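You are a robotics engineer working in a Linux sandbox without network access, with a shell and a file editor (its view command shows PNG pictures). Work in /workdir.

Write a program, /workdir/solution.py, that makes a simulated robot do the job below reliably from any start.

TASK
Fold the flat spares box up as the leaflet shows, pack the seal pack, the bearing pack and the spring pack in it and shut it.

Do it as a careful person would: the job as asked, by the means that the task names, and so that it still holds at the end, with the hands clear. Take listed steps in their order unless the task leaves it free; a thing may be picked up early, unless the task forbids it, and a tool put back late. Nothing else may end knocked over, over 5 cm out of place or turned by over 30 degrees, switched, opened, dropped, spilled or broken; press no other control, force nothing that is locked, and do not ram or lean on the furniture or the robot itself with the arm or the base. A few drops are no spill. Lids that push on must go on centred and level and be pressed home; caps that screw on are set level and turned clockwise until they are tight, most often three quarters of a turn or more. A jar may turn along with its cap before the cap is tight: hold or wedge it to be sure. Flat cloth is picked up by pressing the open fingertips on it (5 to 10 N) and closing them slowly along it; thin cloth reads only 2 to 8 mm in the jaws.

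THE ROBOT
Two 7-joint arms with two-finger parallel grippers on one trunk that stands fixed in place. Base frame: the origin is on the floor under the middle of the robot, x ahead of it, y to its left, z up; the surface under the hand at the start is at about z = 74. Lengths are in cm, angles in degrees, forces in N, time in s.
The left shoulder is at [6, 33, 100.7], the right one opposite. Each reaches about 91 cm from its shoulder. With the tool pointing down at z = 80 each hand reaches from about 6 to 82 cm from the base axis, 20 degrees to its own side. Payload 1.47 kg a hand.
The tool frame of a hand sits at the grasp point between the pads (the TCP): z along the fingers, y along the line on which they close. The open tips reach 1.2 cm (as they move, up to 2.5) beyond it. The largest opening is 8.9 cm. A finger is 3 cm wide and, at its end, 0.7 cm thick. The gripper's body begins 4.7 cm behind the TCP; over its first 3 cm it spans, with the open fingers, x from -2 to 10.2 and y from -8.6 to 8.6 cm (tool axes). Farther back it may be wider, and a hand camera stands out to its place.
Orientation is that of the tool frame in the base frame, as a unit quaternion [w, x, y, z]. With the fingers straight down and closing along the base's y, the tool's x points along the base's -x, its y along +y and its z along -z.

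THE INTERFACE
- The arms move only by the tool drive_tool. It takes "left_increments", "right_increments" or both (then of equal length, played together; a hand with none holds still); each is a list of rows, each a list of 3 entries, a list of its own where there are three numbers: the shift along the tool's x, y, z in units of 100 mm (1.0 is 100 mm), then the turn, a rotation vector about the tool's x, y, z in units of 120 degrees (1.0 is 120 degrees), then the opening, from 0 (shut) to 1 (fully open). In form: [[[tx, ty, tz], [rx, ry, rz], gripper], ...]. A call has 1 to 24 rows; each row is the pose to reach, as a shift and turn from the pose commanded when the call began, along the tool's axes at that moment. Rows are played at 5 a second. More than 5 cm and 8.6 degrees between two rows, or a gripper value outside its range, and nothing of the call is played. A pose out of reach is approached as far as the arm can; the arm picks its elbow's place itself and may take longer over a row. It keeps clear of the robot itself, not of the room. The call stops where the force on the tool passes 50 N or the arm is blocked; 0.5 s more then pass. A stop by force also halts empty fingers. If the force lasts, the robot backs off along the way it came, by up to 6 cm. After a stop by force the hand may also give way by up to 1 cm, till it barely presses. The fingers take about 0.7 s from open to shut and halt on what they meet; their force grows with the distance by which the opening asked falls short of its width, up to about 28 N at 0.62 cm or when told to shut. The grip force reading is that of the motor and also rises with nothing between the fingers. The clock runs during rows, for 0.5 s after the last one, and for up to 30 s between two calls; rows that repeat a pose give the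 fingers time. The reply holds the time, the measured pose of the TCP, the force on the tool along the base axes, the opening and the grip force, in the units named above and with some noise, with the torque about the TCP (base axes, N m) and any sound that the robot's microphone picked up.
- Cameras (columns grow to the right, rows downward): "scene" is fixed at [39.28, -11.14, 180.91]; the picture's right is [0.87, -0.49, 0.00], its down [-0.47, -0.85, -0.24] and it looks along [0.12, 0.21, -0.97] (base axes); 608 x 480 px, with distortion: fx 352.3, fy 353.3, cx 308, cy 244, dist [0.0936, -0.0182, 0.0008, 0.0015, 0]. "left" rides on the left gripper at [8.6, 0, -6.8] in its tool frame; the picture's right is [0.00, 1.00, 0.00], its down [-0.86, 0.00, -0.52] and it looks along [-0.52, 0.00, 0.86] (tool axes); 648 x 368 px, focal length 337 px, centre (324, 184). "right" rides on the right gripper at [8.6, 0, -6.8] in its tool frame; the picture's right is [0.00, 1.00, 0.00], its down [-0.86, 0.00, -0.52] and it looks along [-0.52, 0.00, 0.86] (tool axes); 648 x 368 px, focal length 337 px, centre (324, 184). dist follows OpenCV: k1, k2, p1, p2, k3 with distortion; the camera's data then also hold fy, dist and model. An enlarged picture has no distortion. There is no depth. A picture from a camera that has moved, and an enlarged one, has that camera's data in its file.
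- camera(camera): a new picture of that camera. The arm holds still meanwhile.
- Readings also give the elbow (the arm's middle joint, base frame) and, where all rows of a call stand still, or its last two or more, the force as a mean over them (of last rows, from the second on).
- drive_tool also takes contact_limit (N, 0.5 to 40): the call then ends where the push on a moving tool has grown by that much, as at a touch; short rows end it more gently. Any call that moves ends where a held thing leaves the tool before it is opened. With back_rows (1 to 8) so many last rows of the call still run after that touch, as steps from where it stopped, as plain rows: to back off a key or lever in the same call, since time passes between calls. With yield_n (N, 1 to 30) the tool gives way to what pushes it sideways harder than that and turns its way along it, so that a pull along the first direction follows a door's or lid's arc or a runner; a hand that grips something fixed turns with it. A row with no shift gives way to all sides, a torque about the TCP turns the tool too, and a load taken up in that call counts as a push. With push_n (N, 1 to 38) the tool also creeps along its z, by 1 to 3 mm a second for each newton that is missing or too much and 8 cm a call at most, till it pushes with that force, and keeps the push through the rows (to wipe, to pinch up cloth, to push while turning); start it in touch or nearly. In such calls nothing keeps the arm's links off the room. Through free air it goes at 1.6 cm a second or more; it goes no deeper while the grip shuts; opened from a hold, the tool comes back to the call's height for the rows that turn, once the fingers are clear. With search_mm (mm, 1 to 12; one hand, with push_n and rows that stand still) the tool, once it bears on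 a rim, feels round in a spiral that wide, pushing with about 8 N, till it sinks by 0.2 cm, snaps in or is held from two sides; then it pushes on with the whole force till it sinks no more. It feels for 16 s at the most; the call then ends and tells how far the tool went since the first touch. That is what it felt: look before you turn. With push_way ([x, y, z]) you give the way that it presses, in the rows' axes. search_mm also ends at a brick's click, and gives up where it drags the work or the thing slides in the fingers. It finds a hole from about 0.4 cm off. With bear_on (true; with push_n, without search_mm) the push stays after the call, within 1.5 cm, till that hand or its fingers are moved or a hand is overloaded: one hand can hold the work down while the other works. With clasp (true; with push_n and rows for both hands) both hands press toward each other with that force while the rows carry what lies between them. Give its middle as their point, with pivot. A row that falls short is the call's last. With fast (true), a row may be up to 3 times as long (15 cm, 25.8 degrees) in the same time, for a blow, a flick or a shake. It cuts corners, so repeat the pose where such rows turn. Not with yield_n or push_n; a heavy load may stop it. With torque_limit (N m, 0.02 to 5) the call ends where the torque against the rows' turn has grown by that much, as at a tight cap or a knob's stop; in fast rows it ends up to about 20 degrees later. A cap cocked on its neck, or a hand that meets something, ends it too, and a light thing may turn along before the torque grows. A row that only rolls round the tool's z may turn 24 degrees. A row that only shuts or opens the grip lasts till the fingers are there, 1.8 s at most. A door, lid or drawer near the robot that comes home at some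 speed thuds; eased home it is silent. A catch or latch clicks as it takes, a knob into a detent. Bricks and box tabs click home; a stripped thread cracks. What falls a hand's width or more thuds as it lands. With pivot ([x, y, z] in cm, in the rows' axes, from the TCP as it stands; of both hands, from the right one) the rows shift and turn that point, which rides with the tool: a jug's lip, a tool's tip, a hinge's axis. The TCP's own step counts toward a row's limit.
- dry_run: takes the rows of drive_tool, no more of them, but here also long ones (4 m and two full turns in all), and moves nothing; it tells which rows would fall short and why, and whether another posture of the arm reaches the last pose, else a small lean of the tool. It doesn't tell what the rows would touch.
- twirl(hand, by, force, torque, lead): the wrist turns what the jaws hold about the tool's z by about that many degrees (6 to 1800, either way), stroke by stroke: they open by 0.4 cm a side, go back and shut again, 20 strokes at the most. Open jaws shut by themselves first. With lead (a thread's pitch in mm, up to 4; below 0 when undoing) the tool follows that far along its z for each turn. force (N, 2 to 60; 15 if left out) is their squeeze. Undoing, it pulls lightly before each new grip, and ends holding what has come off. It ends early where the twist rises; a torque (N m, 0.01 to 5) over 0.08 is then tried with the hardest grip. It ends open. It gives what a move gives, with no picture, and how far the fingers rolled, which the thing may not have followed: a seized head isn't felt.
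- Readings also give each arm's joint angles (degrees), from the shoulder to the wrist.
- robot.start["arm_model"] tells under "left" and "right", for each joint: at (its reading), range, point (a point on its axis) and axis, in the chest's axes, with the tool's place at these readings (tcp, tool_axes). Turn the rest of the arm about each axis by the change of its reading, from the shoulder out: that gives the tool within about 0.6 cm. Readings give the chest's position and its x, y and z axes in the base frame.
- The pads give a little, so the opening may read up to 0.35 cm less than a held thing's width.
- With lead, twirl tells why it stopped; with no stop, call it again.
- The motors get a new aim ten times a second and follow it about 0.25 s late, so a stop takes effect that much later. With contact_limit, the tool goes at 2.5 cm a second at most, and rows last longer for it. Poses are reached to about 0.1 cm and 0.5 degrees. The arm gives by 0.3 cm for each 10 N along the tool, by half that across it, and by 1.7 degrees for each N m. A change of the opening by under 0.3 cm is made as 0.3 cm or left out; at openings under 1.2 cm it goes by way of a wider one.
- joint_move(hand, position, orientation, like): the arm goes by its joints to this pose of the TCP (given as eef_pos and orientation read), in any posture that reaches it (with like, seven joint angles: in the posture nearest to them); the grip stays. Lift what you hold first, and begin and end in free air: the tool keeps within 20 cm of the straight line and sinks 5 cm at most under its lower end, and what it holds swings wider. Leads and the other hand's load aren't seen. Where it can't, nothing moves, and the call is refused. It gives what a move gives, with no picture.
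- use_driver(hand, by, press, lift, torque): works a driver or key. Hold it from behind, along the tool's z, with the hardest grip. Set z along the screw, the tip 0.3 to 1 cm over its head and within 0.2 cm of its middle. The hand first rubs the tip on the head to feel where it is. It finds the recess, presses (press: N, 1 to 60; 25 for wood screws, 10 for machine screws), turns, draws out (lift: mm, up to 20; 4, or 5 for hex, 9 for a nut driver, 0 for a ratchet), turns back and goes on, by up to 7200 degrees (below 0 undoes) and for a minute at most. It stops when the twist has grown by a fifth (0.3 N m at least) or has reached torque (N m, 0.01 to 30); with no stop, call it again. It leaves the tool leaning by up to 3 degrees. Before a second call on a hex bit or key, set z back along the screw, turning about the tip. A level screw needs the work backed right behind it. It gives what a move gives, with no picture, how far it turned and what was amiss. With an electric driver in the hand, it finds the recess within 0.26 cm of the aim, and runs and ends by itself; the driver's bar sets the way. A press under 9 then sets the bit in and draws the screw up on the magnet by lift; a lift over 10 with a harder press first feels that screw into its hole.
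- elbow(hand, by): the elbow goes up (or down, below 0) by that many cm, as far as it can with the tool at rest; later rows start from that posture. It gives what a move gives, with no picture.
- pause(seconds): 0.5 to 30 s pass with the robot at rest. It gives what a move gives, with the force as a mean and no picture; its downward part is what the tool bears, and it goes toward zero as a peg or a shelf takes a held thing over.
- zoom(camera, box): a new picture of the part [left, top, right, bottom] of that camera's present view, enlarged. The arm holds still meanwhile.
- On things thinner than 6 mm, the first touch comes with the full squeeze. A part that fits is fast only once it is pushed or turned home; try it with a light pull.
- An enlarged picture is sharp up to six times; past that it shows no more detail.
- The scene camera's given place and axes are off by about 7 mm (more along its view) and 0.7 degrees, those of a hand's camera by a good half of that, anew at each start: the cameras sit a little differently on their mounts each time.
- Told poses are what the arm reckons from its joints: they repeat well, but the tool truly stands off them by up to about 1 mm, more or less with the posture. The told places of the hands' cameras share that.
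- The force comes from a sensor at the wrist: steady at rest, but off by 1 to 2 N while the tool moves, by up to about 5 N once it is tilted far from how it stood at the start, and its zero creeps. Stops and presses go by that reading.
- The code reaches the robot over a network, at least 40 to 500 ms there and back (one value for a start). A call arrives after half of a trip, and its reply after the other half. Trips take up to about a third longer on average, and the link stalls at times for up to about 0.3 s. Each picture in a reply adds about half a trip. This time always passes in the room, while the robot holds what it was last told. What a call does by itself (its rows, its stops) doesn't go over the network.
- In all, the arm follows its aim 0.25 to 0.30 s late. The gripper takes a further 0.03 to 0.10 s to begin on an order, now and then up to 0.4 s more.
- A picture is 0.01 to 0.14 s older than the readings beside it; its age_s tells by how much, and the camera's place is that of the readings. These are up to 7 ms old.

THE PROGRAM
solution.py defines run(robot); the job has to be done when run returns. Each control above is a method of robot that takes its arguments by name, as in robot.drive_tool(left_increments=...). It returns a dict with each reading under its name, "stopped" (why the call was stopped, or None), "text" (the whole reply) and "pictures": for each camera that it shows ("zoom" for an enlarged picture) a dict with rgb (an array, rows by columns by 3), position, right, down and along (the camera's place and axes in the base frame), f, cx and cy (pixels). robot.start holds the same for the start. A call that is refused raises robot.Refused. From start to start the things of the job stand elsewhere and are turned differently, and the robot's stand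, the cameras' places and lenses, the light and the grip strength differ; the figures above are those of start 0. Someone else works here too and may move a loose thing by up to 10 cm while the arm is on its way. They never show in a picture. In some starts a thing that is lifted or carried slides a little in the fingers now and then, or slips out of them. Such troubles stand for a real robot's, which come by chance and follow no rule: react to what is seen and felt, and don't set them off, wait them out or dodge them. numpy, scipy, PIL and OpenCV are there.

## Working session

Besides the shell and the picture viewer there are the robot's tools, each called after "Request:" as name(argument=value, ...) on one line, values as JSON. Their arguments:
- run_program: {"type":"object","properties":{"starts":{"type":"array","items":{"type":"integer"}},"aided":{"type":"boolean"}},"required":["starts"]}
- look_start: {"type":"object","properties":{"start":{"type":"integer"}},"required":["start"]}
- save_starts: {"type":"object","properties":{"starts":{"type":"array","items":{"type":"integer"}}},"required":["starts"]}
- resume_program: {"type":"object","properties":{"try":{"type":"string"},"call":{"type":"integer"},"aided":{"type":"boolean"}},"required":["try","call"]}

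Start 0 reads:
t: 0.0
left_eef_pos: [45.85, 27.37, 102.1]
left_orientation: [0.0, -0.001, 1.0, 0.0]
left_ft_force: [0.0, 0.0, 0.0]
left_torque: [0.0, 0.0, 0.0]
left_finger_gap: 8.88
left_grasp_force: 0.2
left_joint angles: [67.8, -24.9, -50.7, 122.4, -19.7, 74.9, -154.7]
left_elbow: [6.21, 43.2, 128.71]
right_eef_pos: [44.52, -12.57, 105.35]
right_orientation: [0.0, 0.0, 1.0, 0.0]
right_ft_force: [0.0, 0.0, 0.0]
right_torque: [0.0, 0.0, 0.0]
right_finger_gap: 8.88
right_grasp_force: 0.1
right_joint angles: [43.0, -8.7, -13.9, 111.8, -2.2, 76.6, -150.2]
right_elbow: [7.32, -33.5, 130.4]
chest position: [0.01, -0.0, 100.7]
chest axes: [[1.0, 0.0, 0.0], [0.0, 1.0, 0.0], [0.0, 0.0, 1.0]]
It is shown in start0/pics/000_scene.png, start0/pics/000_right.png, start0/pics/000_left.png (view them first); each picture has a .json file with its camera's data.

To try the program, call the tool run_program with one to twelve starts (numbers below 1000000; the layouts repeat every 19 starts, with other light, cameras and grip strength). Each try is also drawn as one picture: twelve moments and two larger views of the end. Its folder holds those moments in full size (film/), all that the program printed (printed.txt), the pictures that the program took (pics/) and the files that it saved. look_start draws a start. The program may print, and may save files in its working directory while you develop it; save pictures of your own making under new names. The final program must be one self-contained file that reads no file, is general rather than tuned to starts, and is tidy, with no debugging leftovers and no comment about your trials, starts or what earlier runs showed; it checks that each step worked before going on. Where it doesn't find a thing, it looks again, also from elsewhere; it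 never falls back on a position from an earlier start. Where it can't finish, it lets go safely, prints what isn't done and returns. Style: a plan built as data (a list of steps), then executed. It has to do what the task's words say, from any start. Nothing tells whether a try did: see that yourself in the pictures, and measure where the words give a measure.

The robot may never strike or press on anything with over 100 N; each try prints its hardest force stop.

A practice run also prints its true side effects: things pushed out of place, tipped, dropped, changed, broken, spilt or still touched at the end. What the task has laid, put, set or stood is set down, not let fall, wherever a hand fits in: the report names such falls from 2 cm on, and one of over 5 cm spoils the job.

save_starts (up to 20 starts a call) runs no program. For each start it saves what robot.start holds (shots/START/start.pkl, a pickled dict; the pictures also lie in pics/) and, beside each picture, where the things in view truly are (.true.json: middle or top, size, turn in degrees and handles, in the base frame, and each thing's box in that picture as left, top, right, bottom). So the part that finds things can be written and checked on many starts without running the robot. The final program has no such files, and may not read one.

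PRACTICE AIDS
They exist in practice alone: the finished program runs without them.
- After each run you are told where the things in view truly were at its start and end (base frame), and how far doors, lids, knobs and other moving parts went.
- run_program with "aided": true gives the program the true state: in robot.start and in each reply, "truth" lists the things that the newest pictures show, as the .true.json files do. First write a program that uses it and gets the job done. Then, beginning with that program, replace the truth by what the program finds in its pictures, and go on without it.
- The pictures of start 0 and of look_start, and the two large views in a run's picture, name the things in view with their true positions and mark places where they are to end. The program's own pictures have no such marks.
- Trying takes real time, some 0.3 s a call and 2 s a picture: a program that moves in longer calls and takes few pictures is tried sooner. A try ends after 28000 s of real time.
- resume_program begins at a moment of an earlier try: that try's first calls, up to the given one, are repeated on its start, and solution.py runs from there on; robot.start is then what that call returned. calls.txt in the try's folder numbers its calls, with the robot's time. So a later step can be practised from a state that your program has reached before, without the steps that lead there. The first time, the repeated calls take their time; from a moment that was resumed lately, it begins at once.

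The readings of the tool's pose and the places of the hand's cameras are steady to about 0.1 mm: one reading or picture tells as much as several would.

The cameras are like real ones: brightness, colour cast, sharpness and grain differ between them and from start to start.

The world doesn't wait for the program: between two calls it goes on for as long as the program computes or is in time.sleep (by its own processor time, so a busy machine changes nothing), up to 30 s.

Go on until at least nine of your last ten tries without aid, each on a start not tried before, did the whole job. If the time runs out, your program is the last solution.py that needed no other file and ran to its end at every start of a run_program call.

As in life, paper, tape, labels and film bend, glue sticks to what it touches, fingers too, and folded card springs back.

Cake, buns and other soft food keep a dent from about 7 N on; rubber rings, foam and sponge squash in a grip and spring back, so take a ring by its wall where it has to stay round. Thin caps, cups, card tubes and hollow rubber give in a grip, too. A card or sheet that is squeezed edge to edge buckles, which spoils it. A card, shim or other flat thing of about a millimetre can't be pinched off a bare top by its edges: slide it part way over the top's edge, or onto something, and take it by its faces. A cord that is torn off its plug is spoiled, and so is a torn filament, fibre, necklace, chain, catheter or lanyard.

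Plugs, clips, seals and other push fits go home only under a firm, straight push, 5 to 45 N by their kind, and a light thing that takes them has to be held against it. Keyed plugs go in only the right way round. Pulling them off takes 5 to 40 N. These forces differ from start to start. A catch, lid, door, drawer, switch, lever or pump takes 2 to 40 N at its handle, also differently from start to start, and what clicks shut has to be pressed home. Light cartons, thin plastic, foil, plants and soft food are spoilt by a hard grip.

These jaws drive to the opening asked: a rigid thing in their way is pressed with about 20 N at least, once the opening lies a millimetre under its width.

```bash
cd /workdir; ls -laR . | head -50; cat start0/pics/*.json; nproc; free -g; python3 -c "import cv2, scipy, numpy; print(cv2.__version__, scipy.__version__, numpy.__version__)"
```

```text
.:
total 16
drwxr-xr-x  4 agent agent 4096 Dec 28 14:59 .
drwxr-xr-x 22 root  root  4096 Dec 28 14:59 ..
drwxr-xr-x  2 agent agent 4096 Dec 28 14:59 pics
drwxr-xr-x  3 agent agent 4096 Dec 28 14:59 start0

./pics:
total 8
drwxr-xr-x 2 agent agent 4096 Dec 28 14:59 .
drwxr-xr-x 4 agent agent 4096 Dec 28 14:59 ..

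./start0:
total 12
drwxr-xr-x 3 agent agent 4096 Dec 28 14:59 .
drwxr-xr-x 4 agent agent 4096 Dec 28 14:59 ..
drwxr-xr-x 2 agent agent 4096 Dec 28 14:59 pics

./start0/pics:
total 1024
drwxr-xr-x 2 agent agent   4096 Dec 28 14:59 .
drwxr-xr-x 3 agent agent   4096 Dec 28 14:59 ..
-rw-r--r-- 1 agent agent    190 Jan  1  1970 000_left.json
-rw-r--r-- 1 agent agent 283436 Jan  1  1970 000_left.png
-rw-r--r-- 1 agent agent    195 Jan  1  1970 000_right.json
-rw-r--r-- 1 agent agent 298099 Jan  1  1970 000_right.png
-rw-r--r-- 1 agent agent    275 Jan  1  1970 000_scene.json
-rw-r--r-- 1 agent agent 439100 Jan  1  1970 000_scene.png
{"position": [37.18, 27.43, 108.87], "right": [-0.0015, 1.0, -0.0013], "down": [0.856, 0.002, 0.517], "along": [0.517, -0.0004, -0.856], "f": 337.4, "cx": 324.0, "cy": 184.0, "age_s": 0.051}{"position": [35.92, -12.57, 112.09], "right": [0.0003, 1.0, -0.0013], "down": [0.8558, 0.0004, 0.5172], "along": [0.5172, -0.0012, -0.8558], "f": 337.4, "cx": 324.0, "cy": 184.0, "age_s": 0.041}{"position": [39.28, -11.14, 180.91], "right": [0.8723, -0.4891, 0.0], "down": [-0.4745, -0.8462, -0.2426], "along": [0.1186, 0.2116, -0.9701], "f": 352.3, "cx": 308.0, "cy": 244.0, "fy": 353.3, "dist": [0.0936, -0.0182, 0.0008, 0.0015, 0], "model": "radial", "age_s": 0.022}2
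               total        used        free      shared  buff/cache   available
Mem:               3           0           3           0           0           3
Swap:              0           0           0
4.12.0 1.16.1 2.3.5
```

View /workdir/start0/pics/000_scene.png

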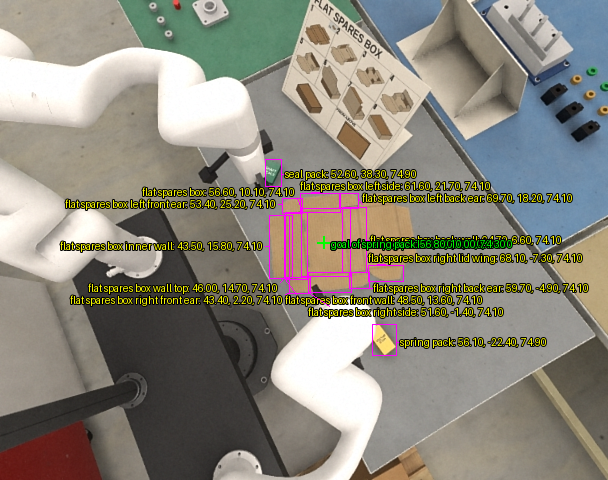

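View /workdir/start0/pics/000_right.png

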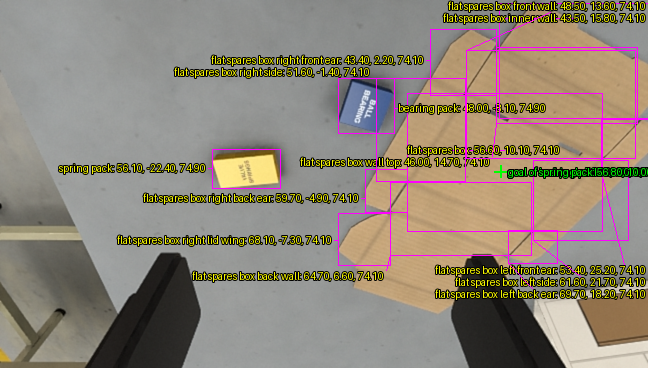

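View /workdir/start0/pics/000_left.png

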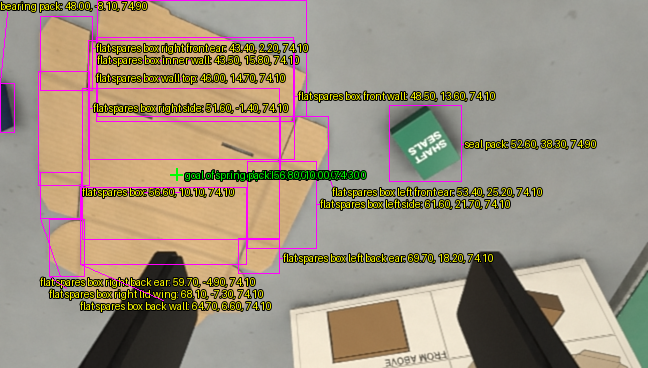

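Request:
save_starts(starts=[0,1,2,3,4,5,6,7,8,9,10,11,12,13,14,15,16,17,18])

```text
shots/0: start.pkl, pics/000_scene.true.json, pics/000_right.true.json, pics/000_left.true.json
shots/1: start.pkl, pics/000_scene.true.json, pics/000_right.true.json, pics/000_left.true.json
shots/2: start.pkl, pics/000_scene.true.json, pics/000_right.true.json, pics/000_left.true.json
shots/3: start.pkl, pics/000_scene.true.json, pics/000_right.true.json, pics/000_left.true.json
shots/4: start.pkl, pics/000_scene.true.json, pics/000_right.true.json, pics/000_left.true.json
shots/5: start.pkl, pics/000_scene.true.json, pics/000_right.true.json, pics/000_left.true.json
shots/6: start.pkl, pics/000_scene.true.json, pics/000_right.true.json, pics/000_left.true.json
shots/7: start.pkl, pics/000_scene.true.json, pics/000_right.true.json, pics/000_left.true.json
shots/8: start.pkl, pics/000_scene.true.json, pics/000_right.true.json, pics/000_left.true.json
shots/9: start.pkl, pics/000_scene.true.json, pics/000_right.true.json, pics/000_left.true.json
shots/10: start.pkl, pics/000_scene.true.json, pics/000_right.true.json, pics/000_left.true.json
shots/11: start.pkl, pics/000_scene.true.json, pics/000_right.true.json, pics/000_left.true.json
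shots/12: start.pkl, pics/000_scene.true.json, pics/000_right.true.json, pics/000_left.true.json
shots/13: start.pkl, pics/000_scene.true.json, pics/000_right.true.json, pics/000_left.true.json
shots/14: start.pkl, pics/000_scene.true.json, pics/000_right.true.json, pics/000_left.true.json
shots/15: start.pkl, pics/000_scene.true.json, pics/000_right.true.json, pics/000_left.true.json
shots/16: start.pkl, pics/000_scene.true.json, pics/000_right.true.json, pics/000_left.true.json
shots/17: start.pkl, pics/000_scene.true.json, pics/000_right.true.json, pics/000_left.true.json
shots/18: start.pkl, pics/000_scene.true.json, pics/000_right.true.json, pics/000_left.true.json
```

```bash
cd /workdir; cat > solution.py << 'EOF'
def run(robot):
    print(robot.start['text'])
    print({k:v for k,v in robot.start.items() if k not in ('pictures','text')})
    r = robot.zoom(camera='scene', box=[275,0,435,170])
    r = robot.zoom(camera='scene', box=[290,10,370,90])
    r = robot.zoom(camera='scene', box=[345,50,425,130])
    r = robot.zoom(camera='scene', box=[280,50,360,130])
    r = robot.zoom(camera='scene', box=[320,90,400,170])
    r = robot.zoom(camera='scene', box=[255,175,425,305])
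    print(r['text'])
EOF
```

```text
(no output)
```

Request:
run_program(starts=[0], aided=true)

```text
start 0: the program ran to its end; ended at 1 s after 6 calls; force stops 0; side effects: none; picture: runs/002_start0/film.png
truly, at the start (base frame, cm): flat spares box middle [56.6, 10.1, 74.1], turned -113.0 degrees; seal pack middle [52.6, 38.3, 74.9], turned -52.0 degrees; flat spares box inside top [56.8, 10.0, 74.3], turned -113.0 degrees; bearing pack middle [48.0, -8.1, 74.9], turned -16.0 degrees; spring pack middle [56.1, -22.4, 74.9], turned -174.0 degrees; flat spares box left front ear middle [53.4, 25.2, 74.1], turned to -0.0 degrees (shut 90.0, open 0.0); flat spares box inner wall middle [43.5, 15.8, 74.1], turned to -0.0 degrees (shut 90.0, open 0.0); flat spares box wall top middle [46.0, 14.7, 74.1], turned to -0.0 degrees (shut 90.0, open 0.0); flat spares box front wall middle [48.5, 13.6, 74.1], turned to -0.0 degrees (shut 90.0, open 0.0); flat spares box left side middle [61.6, 21.7, 74.1], turned to 0.0 degrees (shut 90.0, open 0.0); flat spares box right side middle [51.6, -1.4, 74.1], turned to 0.0 degrees (shut 90.0, open 0.0); flat spares box right front ear middle [43.4, 2.2, 74.1], turned to -0.0 degrees (shut 90.0, open 0.0); flat spares box right back ear middle [59.7, -4.9, 74.1], turned to 0.0 degrees (shut 90.0, open 0.0); flat spares box left back ear middle [69.7, 18.2, 74.1], turned to 0.0 degrees (shut 90.0, open 0.0); flat spares box right lid wing middle [68.1, -7.3, 74.1], turned to 0.0 degrees (shut 90.0, open 0.0); flat spares box back wall middle [64.7, 6.6, 74.1], turned to -0.0 degrees (shut 90.0, open 0.0)
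truly, at the end (base frame, cm): flat spares box middle [56.6, 10.1, 74.1], turned -113.0 degrees; seal pack middle [52.6, 38.3, 74.9], turned -52.0 degrees; flat spares box inside top [56.8, 10.0, 74.3], turned -113.0 degrees; bearing pack middle [48.0, -8.1, 74.9], turned -16.0 degrees; spring pack middle [56.1, -22.4, 74.9], turned -174.0 degrees; flat spares box left front ear middle [53.4, 25.2, 74.1], turned to -0.0 degrees (shut 90.0, open 0.0); flat spares box inner wall middle [43.5, 15.8, 74.1], turned to -0.0 degrees (shut 90.0, open 0.0); flat spares box wall top middle [46.0, 14.7, 74.1], turned to -0.0 degrees (shut 90.0, open 0.0); flat spares box front wall middle [48.5, 13.6, 74.1], turned to -0.0 degrees (shut 90.0, open 0.0); flat spares box left side middle [61.6, 21.7, 74.1], turned to 0.0 degrees (shut 90.0, open 0.0); flat spares box right side middle [51.6, -1.4, 74.1], turned to 0.0 degrees (shut 90.0, open 0.0); flat spares box right front ear middle [43.4, 2.2, 74.1], turned to -0.0 degrees (shut 90.0, open 0.0); flat spares box right back ear middle [59.7, -4.9, 74.1], turned to 0.0 degrees (shut 90.0, open 0.0); flat spares box left back ear middle [69.7, 18.2, 74.1], turned to 0.0 degrees (shut 90.0, open 0.0); flat spares box right lid wing middle [68.1, -7.3, 74.1], turned to 0.0 degrees (shut 90.0, open 0.0); flat spares box back wall middle [64.7, 6.6, 74.1], turned to -0.0 degrees (shut 90.0, open 0.0)
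truly, parts that move: flat spares box left front ear turns from 90 (shut) to 0 (open) degrees: -0 at the start, -0 to -0 on the way, -0 at the end; flat spares box inner wall turns from 90 (shut) to 0 (open) degrees: -0 at the start, -0 to -0 on the way, -0 at the end; flat spares box wall top turns from 90 (shut) to 0 (open) degrees: -0 at the start, -0 to -0 on the way, -0 at the end; flat spares box front wall turns from 90 (shut) to 0 (open) degrees: -0 at the start, -0 to -0 on the way, -0 at the end; flat spares box left side turns from 90 (shut) to 0 (open) degrees: 0 at the start, 0 to 0 on the way, 0 at the end; flat spares box right side turns from 90 (shut) to 0 (open) degrees: 0 at the start, 0 to 0 on the way, 0 at the end; flat spares box right front ear turns from 90 (shut) to 0 (open) degrees: -0 at the start, -0 to -0 on the way, -0 at the end; flat spares box right back ear turns from 90 (shut) to 0 (open) degrees: 0 at the start, 0 to 0 on the way, 0 at the end
tre': [43.4, 2.2, 74.1], 'handles': [[41.5, 3.5, 74.1]], 'moves': 'turns', 'axis': [0.4, 0.92, 0.0], 'pivot': [46.1, 0.9, 74.1], 'now': -0.0, 'shut_open': [90.0, 0.0]}, {'name': 'flat spares box right back ear', 'centre': [59.7, -4.9, 74.1], 'handles': [[61.8, -5.3, 74.1]], 'moves': 'turns', 'axis': [-0.4, -0.92, 0.0], 'pivot': [57.2, -3.9, 74.1], 'now': 0.0, 'shut_open': [90.0, 0.0]}, {'name': 'flat spares box left back ear', 'centre': [69.7, 18.2, 74.1], 'handles': [[71.2, 16.5, 74.1]], 'moves': 'turns', 'axis': [-0.4, -0.92, 0.0], 'pivot': [67.2, 19.3, 74.1], 'now': 0.0, 'shut_open': [90.0, 0.0]}, {'name': 'flat spares box right lid wing', 'centre': [68.1, -7.3, 74.1], 'handles': [[68.5, -9.1, 74.1]], 'moves': 'turns', 'axis': [-0.92, 0.4, 0.0], 'pivot': [68.5, -5.6, 74.1], 'now': 0.0, 'shut_open':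 [90.0, 0.0]}, {'name': 'flat spares box back wall', 'centre': [64.7, 6.6, 74.1], 'moves': 'turns', 'axis': [-0.4, -0.92, 0.0], 'pivot': [62.5, 7.6, 74.1], 'now': -0.0, 'shut_open': [90.0, 0.0]}], 'arm_model': {'left': {'at': [67.81, -24.9, -50.67, 122.4, -19.69, 74.89, -154.67], 'range': [[-175.0, 175.0], [-116.0, 118.0], [-175.0, 175.0], [-3.0, 181.0], [-175.0, 175.0], [-95.0, 178.0], [-175.0, 175.0]], 'point': [[6.0, 33.0, 0.0], [6.0, 33.0, 0.0], [1.34, 44.42, 26.58], [6.24, 43.16, 27.98], [38.98, 30.62, 26.09], [38.98, 30.62, 26.09], [45.86, 27.37, 16.39]], 'axis': [[0.0, 0.0, -1.0], [0.9259, 0.3777, 0.0], [0.159, -0.3899, -0.907], [0.3219, 0.889, -0.3257], [-0.8732, 0.4117, 0.2608], [0.4263, 0.9046, -0.0005], [0.0003, 0.0004, 1.0]], 'slides': [False, False, False, False, False, False, False], 'tcp': [45.85, 27.37, 1.41], 'tool_axes': [[-1.0, -0.0017, 0.0003], [-0.0017, 1.0, -0.0004], [-0.0003, -0.0004, -1.0]]}, 'right': {'at': [43.03, -8.7, -13.91, 111.83, -2.16, 76.63, -150.23], 'range': [[-175.0, 175.0], [-116.0, 118.0], [-175.0, 175.0], [-3.0, 181.0], [-175.0, 175.0], [-95.0, 178.0], [-175.0, 175.0]], 'point': [[6.0, -33.0, 0.0], [6.0, -33.0, 0.0], [2.76, -36.02, 28.96], [7.3, -33.51, 29.73], [37.93, -16.33, 29.34], [37.93, -16.33, 29.34], [44.52, -12.56, 19.64]], 'axis': [[0.0, 0.0, 1.0], [-0.6824, 0.731, 0.0], [-0.1105, -0.1032, 0.9885], [-0.4887, 0.8717, 0.0364], [0.8445, 0.483, -0.2314], [-0.4966, 0.868, -0.0003], [0.0, -0.0004, -1.0]], 'slides': [False, False, False, False, False, False, False], 'tcp': [44.52, -12.56, 4.66], 'tool_axes': [[-1.0, 0.0, 0.0], [0.0, 1.0, -0.0004], [0.0, -0.0004, -1.0]]}}}
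3.61 times; it has an f, cx and cy of its own
```

```bash
cd /workdir; ls -R runs | head -50; cat runs/002_start0/printed.txt | head -c 9000; cat shots/0/pics/000_scene.true.json
```

```text
runs:
002_start0

runs/002_start0:
calls.txt
film
film.png
pics
printed.txt
solution.py

runs/002_start0/film:
00_0s.png
01_0s.png
02_0s.png
03_0s.png
04_0s.png
05_0s.png
06_1s.png
07_1s.png
08_1s.png
09_1s.png
10_1s.png
11_1s.png

runs/002_start0/pics:
000_left.json
000_left.png
000_right.json
000_right.png
000_scene.json
000_scene.png
001_zoom.json
001_zoom.png
002_zoom.json
002_zoom.png
003_zoom.json
003_zoom.png
004_zoom.json
004_zoom.png
005_zoom.json
005_zoom.png
006_zoom.json
006_zoom.png
t: 0.0
left_eef_pos: [45.85, 27.37, 102.1]
left_orientation: [0.0, -0.001, 1.0, 0.0]
left_ft_force: [0.0, 0.0, 0.0]
left_torque: [0.0, 0.0, 0.0]
left_finger_gap: 8.88
left_grasp_force: 0.2
left_joint angles: [67.8, -24.9, -50.7, 122.4, -19.7, 74.9, -154.7]
left_elbow: [6.21, 43.2, 128.71]
right_eef_pos: [44.52, -12.57, 105.35]
right_orientation: [0.0, 0.0, 1.0, 0.0]
right_ft_force: [0.0, 0.0, 0.0]
right_torque: [0.0, 0.0, 0.0]
right_finger_gap: 8.88
right_grasp_force: 0.1
right_joint angles: [43.0, -8.7, -13.9, 111.8, -2.2, 76.6, -150.2]
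right_elbow: [7.32, -33.5, 130.4]
chest position: [0.01, -0.0, 100.7]
chest axes: [[1.0, 0.0, 0.0], [0.0, 1.0, 0.0], [0.0, 0.0, 1.0]]
{'stopped': None, 't': 0.0, 'left_eef_pos': [45.85, 27.37, 102.1], 'left_orientation': [0.0, -0.001, 1.0, 0.0], 'left_ft_force': [0.0, 0.0, 0.0], 'left_torque': [0.0, 0.0, 0.0], 'left_finger_gap': 8.88, 'left_grasp_force': 0.2, 'left_joint angles': [67.8, -24.9, -50.7, 122.4, -19.7, 74.9, -154.7], 'left_elbow': [6.21, 43.2, 128.71], 'right_eef_pos': [44.52, -12.57, 105.35], 'right_orientation': [0.0, 0.0, 1.0, 0.0], 'right_ft_force': [0.0, 0.0, 0.0], 'right_torque': [0.0, 0.0, 0.0], 'right_finger_gap': 8.88, 'right_grasp_force': 0.1, 'right_joint angles': [43.0, -8.7, -13.9, 111.8, -2.2, 76.6, -150.2], 'right_elbow': [7.32, -33.5, 130.4], 'chest position': [0.01, -0.0, 100.7], 'chest axes': [[1.0, 0.0, 0.0], [0.0, 1.0, 0.0], [0.0, 0.0, 1.0]], 'truth': [{'name': 'flat spares box', 'centre': [56.6, 10.1, 74.1], 'size': [20.3, 12.8, 0.3], 'yaw': -113.0, 'tilt': 0, 'foot_top_z': [74.0, 74.3]}, {'name': 'seal pack', 'centre': [52.6, 38.3, 74.9], 'size': [4.6, 7.0, 1.8], 'yaw': -52.0, 'tilt': 0, 'foot_top_z': [74.0, 75.8]}, {'name': 'flat spares box inside', 'top': [56.8, 10.0, 74.3], 'size': [17.6, 9.1], 'yaw': -113.0}, {'name': 'bearing pack', 'centre': [48.0, -8.1, 74.9], 'size': [4.8, 4.8, 1.8], 'yaw': -16.0, 'tilt': 0, 'foot_top_z': [74.0, 75.8]}, {'name': 'spring pack', 'centre': [56.1, -22.4, 74.9], 'size': [4.0, 7.5, 1.8], 'yaw': -174.0, 'tilt': 0, 'foot_top_z': [74.0, 75.8]}, {'name': 'flat spares box left front ear', 'centre': [53.4, 25.2, 74.1], 'handles': [[50.9, 25.2, 74.1]], 'moves': 'turns', 'axis': [0.4, 0.92, 0.0], 'pivot': [56.1, 24.1, 74.1], 'now': -0.0, 'shut_open': [90.0, 0.0]}, {'name': 'flat spares box inner wall', 'centre':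 [43.5, 15.8, 74.1], 'handles': [[42.1, 16.4, 74.1]], 'moves': 'turns', 'axis': [0.4, 0.92, 0.0], 'pivot': [45.7, 14.8, 74.1], 'now': -0.0, 'shut_open': [90.0, 0.0]}, {'name': 'flat spares box wall top', 'centre': [46.0, 14.7, 74.1], 'moves': 'turns', 'axis': [0.4, 0.92, 0.0], 'pivot': [46.3, 14.6, 74.1], 'now': -0.0, 'shut_open': [90.0, 0.0]}, {'name': 'flat spares box front wall', 'centre': [48.5, 13.6, 74.1], 'moves': 'turns', 'axis': [0.4, 0.92, 0.0], 'pivot': [50.7, 12.7, 74.1], 'now': -0.0, 'shut_open': [90.0, 0.0]}, {'name': 'flat spares box left side', 'centre': [61.6, 21.7, 74.1], 'moves': 'turns', 'axis': [0.92, -0.4, 0.0], 'pivot': [60.7, 19.4, 74.1], 'now': 0.0, 'shut_open': [90.0, 0.0]}, {'name': 'flat spares box right side', 'centre': [51.6, -1.4, 74.1], 'moves': 'turns', 'axis': [-0.92, 0.4, 0.0], 'pivot': [52.6, 0.8, 74.1], 'now': 0.0, 'shut_open': [90.0, 0.0]}, {'name': 'flat spares box right front ear', 'centre': [43.4, 2.2, 74.1], 'handles': [[41.5, 3.5, 74.1]], 'moves': 'turns', 'axis': [0.4, 0.92, 0.0], 'pivot': [46.1, 0.9, 74.1], 'now': -0.0, 'shut_open': [90.0, 0.0]}, {'name': 'flat spares box right back ear', 'centre': [59.7, -4.9, 74.1], 'handles': [[61.8, -5.3, 74.1]], 'moves': 'turns', 'axis': [-0.4, -0.92, 0.0], 'pivot': [57.2, -3.9, 74.1], 'now': 0.0, 'shut_open': [90.0, 0.0]}, {'name': 'flat spares box left back ear', 'centre': [69.7, 18.2, 74.1], 'handles': [[71.2, 16.5, 74.1]], 'moves': 'turns', 'axis': [-0.4, -0.92, 0.0], 'pivot': [67.2, 19.3, 74.1], 'now': 0.0, 'shut_open': [90.0, 0.0]}, {'name': 'flat spares box right lid wing', 'centre': [68.1, -7.3, 74.1], 'handles': [[68.5, -9.1, 74.1]], 'moves': 'turns', 'axis': [-0.92, 0.4, 0.0], 'pivot': [68.5, -5.6, 74.1], 'now': 0.0, 'shut_open': [90.0, 0.0]}, {'name': 'flat spares box back wall',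 'centre': [64.7, 6.6, 74.1], 'moves': 'turns', 'axis': [-0.4, -0.92, 0.0], 'pivot': [62.5, 7.6, 74.1], 'now': -0.0, 'shut_open': [90.0, 0.0]}], 'arm_model': {'left': {'at': [67.81, -24.9, -50.67, 122.4, -19.69, 74.89, -154.67], 'range': [[-175.0, 175.0], [-116.0, 118.0], [-175.0, 175.0], [-3.0, 181.0], [-175.0, 175.0], [-95.0, 178.0], [-175.0, 175.0]], 'point': [[6.0, 33.0, 0.0], [6.0, 33.0, 0.0], [1.34, 44.42, 26.58], [6.24, 43.16, 27.98], [38.98, 30.62, 26.09], [38.98, 30.62, 26.09], [45.86, 27.37, 16.39]], 'axis': [[0.0, 0.0, -1.0], [0.9259, 0.3777, 0.0], [0.159, -0.3899, -0.907], [0.3219, 0.889, -0.3257], [-0.8732, 0.4117, 0.2608], [0.4263, 0.9046, -0.0005], [0.0003, 0.0004, 1.0]], 'slides': [False, False, False, False, False, False, False], 'tcp': [45.85, 27.37, 1.41], 'tool_axes': [[-1.0, -0.0017, 0.0003], [-0.0017, 1.0, -0.0004], [-0.0003, -0.0004, -1.0]]}, 'right': {'at': [43.03, -8.7, -13.91, 111.83, -2.16, 76.63, -150.23], 'range': [[-175.0, 175.0], [-116.0, 118.0], [-175.0, 175.0], [-3.0, 181.0], [-175.0, 175.0], [-95.0, 178.0], [-175.0, 175.0]], 'point': [[6.0, -33.0, 0.0], [6.0, -33.0, 0.0], [2.76, -36.02, 28.96], [7.3, -33.51, 29.73], [37.93, -16.33, 29.34], [37.93, -16.33, 29.34], [44.52, -12.56, 19.64]], 'axis': [[0.0, 0.0, 1.0], [-0.6824, 0.731, 0.0], [-0.1105, -0.1032, 0.9885], [-0.4887, 0.8717, 0.0364], [0.8445, 0.483, -0.2314], [-0.4966, 0.868, -0.0003], [0.0, -0.0004, -1.0]], 'slides': [False, False, False, False, False, False, False], 'tcp': [44.52, -12.56, 4.66], 'tool_axes': [[-1.0, 0.0, 0.0], [0.0, 1.0, -0.0004], [0.0, -0.0004, -1.0]]}}}
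3.61 times; it has an f, cx and cy of its own
{"time_s": 0.0, "things": [{"name": "flat spares box", "centre": [56.6, 10.1, 74.1], "size": [20.3, 12.8, 0.3], "yaw": -113.0, "tilt": 0, "foot_top_z": [74.0, 74.3], "box": [301, 208, 350, 276]}, {"name": "seal pack", "centre": [52.6, 38.3, 74.9], "size": [4.6, 7.0, 1.8], "yaw": -52.0, "tilt": 0, "foot_top_z": [74.0, 75.8], "box": [265, 159, 281, 186]}, {"name": "flat spares box inside", "top": [56.8, 10.0, 74.3], "size": [17.6, 9.1], "yaw": -113.0}, {"name": "bearing pack", "centre": [48.0, -8.1, 74.9], "size": [4.8, 4.8, 1.8], "yaw": -16.0, "tilt": 0, "foot_top_z": [74.0, 75.8]}, {"name": "spring pack", "centre": [56.1, -22.4, 74.9], "size": [4.0, 7.5, 1.8], "yaw": -174.0, "tilt": 0, "foot_top_z": [74.0, 75.8], "box": [372, 324, 396, 355]}, {"name": "flat spares box left front ear", "centre": [53.4, 25.2, 74.1], "handles": [[50.9, 25.2, 74.1]], "moves": "turns", "axis": [0.4, 0.92, 0.0], "pivot": [56.1, 24.1, 74.1], "now": -0.0, "shut_open": [90.0, 0.0], "box": [282, 198, 302, 213]}, {"name": "flat spares box inner wall", "centre": [43.5, 15.8, 74.1], "handles": [[42.1, 16.4, 74.1]], "moves": "turns", "axis": [0.4, 0.92, 0.0], "pivot": [45.7, 14.8, 74.1], "now": -0.0, "shut_open": [90.0, 0.0], "box": [269, 215, 289, 278]}, {"name": "flat spares box wall top", "centre": [46.0, 14.7, 74.1], "moves": "turns", "axis": [0.4, 0.92, 0.0], "pivot": [46.3, 14.6, 74.1], "now": -0.0, "shut_open": [90.0, 0.0], "box": [284, 215, 292, 277]}, {"name": "flat spares box front wall", "centre": [48.5, 13.6, 74.1], "moves": "turns", "axis": [0.4, 0.92, 0.0], "pivot": [50.7, 12.7, 74.1], "now": -0.0, "shut_open": [90.0, 0.0], "box": [285, 212, 307, 279]}, {"name": "flat spares box left side", "centre": [61.6, 21.7, 74.1], "moves": "turns", "axis":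 [0.92, -0.4, 0.0], "pivot": [60.7, 19.4, 74.1], "now": 0.0, "shut_open": [90.0, 0.0], "box": [300, 193, 340, 212]}, {"name": "flat spares box right side", "centre": [51.6, -1.4, 74.1], "moves": "turns", "axis": [-0.92, 0.4, 0.0], "pivot": [52.6, 0.8, 74.1], "now": 0.0, "shut_open": [90.0, 0.0], "box": [308, 272, 351, 292]}, {"name": "flat spares box right front ear", "centre": [43.4, 2.2, 74.1], "handles": [[41.5, 3.5, 74.1]], "moves": "turns", "axis": [0.4, 0.92, 0.0], "pivot": [46.1, 0.9, 74.1], "now": -0.0, "shut_open": [90.0, 0.0], "box": [289, 277, 310, 293]}, {"name": "flat spares box right back ear", "centre": [59.7, -4.9, 74.1], "handles": [[61.8, -5.3, 74.1]], "moves": "turns", "axis": [-0.4, -0.92, 0.0], "pivot": [57.2, -3.9, 74.1], "now": 0.0, "shut_open": [90.0, 0.0], "box": [349, 272, 369, 288]}, {"name": "flat spares box left back ear", "centre": [69.7, 18.2, 74.1], "handles": [[71.2, 16.5, 74.1]], "moves": "turns", "axis": [-0.4, -0.92, 0.0], "pivot": [67.2, 19.3, 74.1], "now": 0.0, "shut_open": [90.0, 0.0], "box": [339, 193, 358, 208]}, {"name": "flat spares box right lid wing", "centre": [68.1, -7.3, 74.1], "handles": [[68.5, -9.1, 74.1]], "moves": "turns", "axis": [-0.92, 0.4, 0.0], "pivot": [68.5, -5.6, 74.1], "now": 0.0, "shut_open": [90.0, 0.0], "box": [368, 265, 403, 281]}, {"name": "flat spares box back wall", "centre": [64.7, 6.6, 74.1], "moves": "turns", "axis": [-0.4, -0.92, 0.0], "pivot": [62.5, 7.6, 74.1], "now": -0.0, "shut_open": [90.0, 0.0], "box": [342, 207, 366, 272]}]}
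```

View /workdir/runs/002_start0/pics/001_zoom.png

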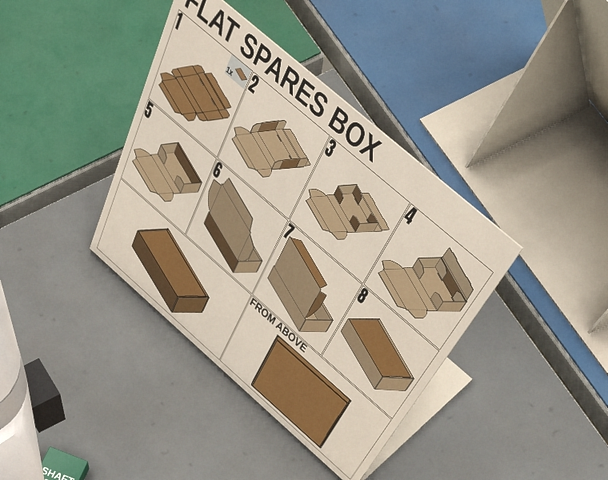

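View /workdir/runs/002_start0/pics/006_zoom.png

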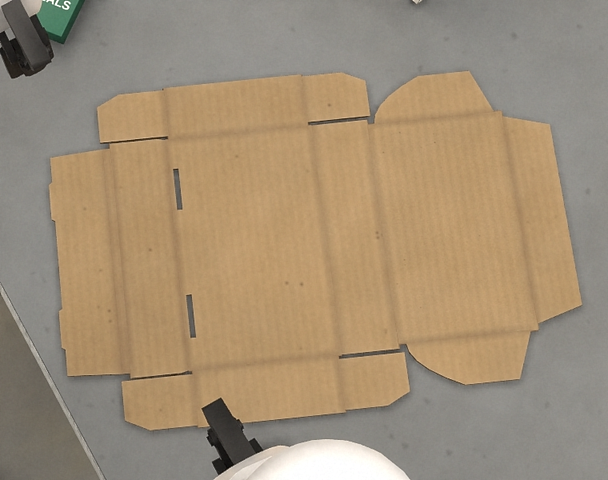

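```bash
cd /workdir; python3 -c "
from PIL import Image
ims=[Image.open(f'runs/002_start0/pics/00{i}_zoom.png') for i in (2,3,4,5)]
print([i.size for i in ims])
W,H=ims[0].size
o=Image.new('RGB',(2*W,2*H))
for k,i in enumerate(ims): o.paste(i,((k%2)*W,(k//2)*H))
o.save('/tmp/a.png')
import pickle, numpy as np
ims=[]
for s in range(19):
    d=pickle.load(open(f'shots/{s}/start.pkl','rb'))
    ims.append(Image.fromarray(d['pictures']['scene']['rgb']))
for j in range(0,19,6):
    o=Image.new('RGB',(608*3,480*2))
    for k,i in enumerate(ims[j:j+6]): o.paste(i,((k%3)*608,(k//3)*480))
    o.save(f'/tmp/s{j}.png')
"
```

```text
[(608, 480), (608, 480), (608, 480), (608, 480)]
```

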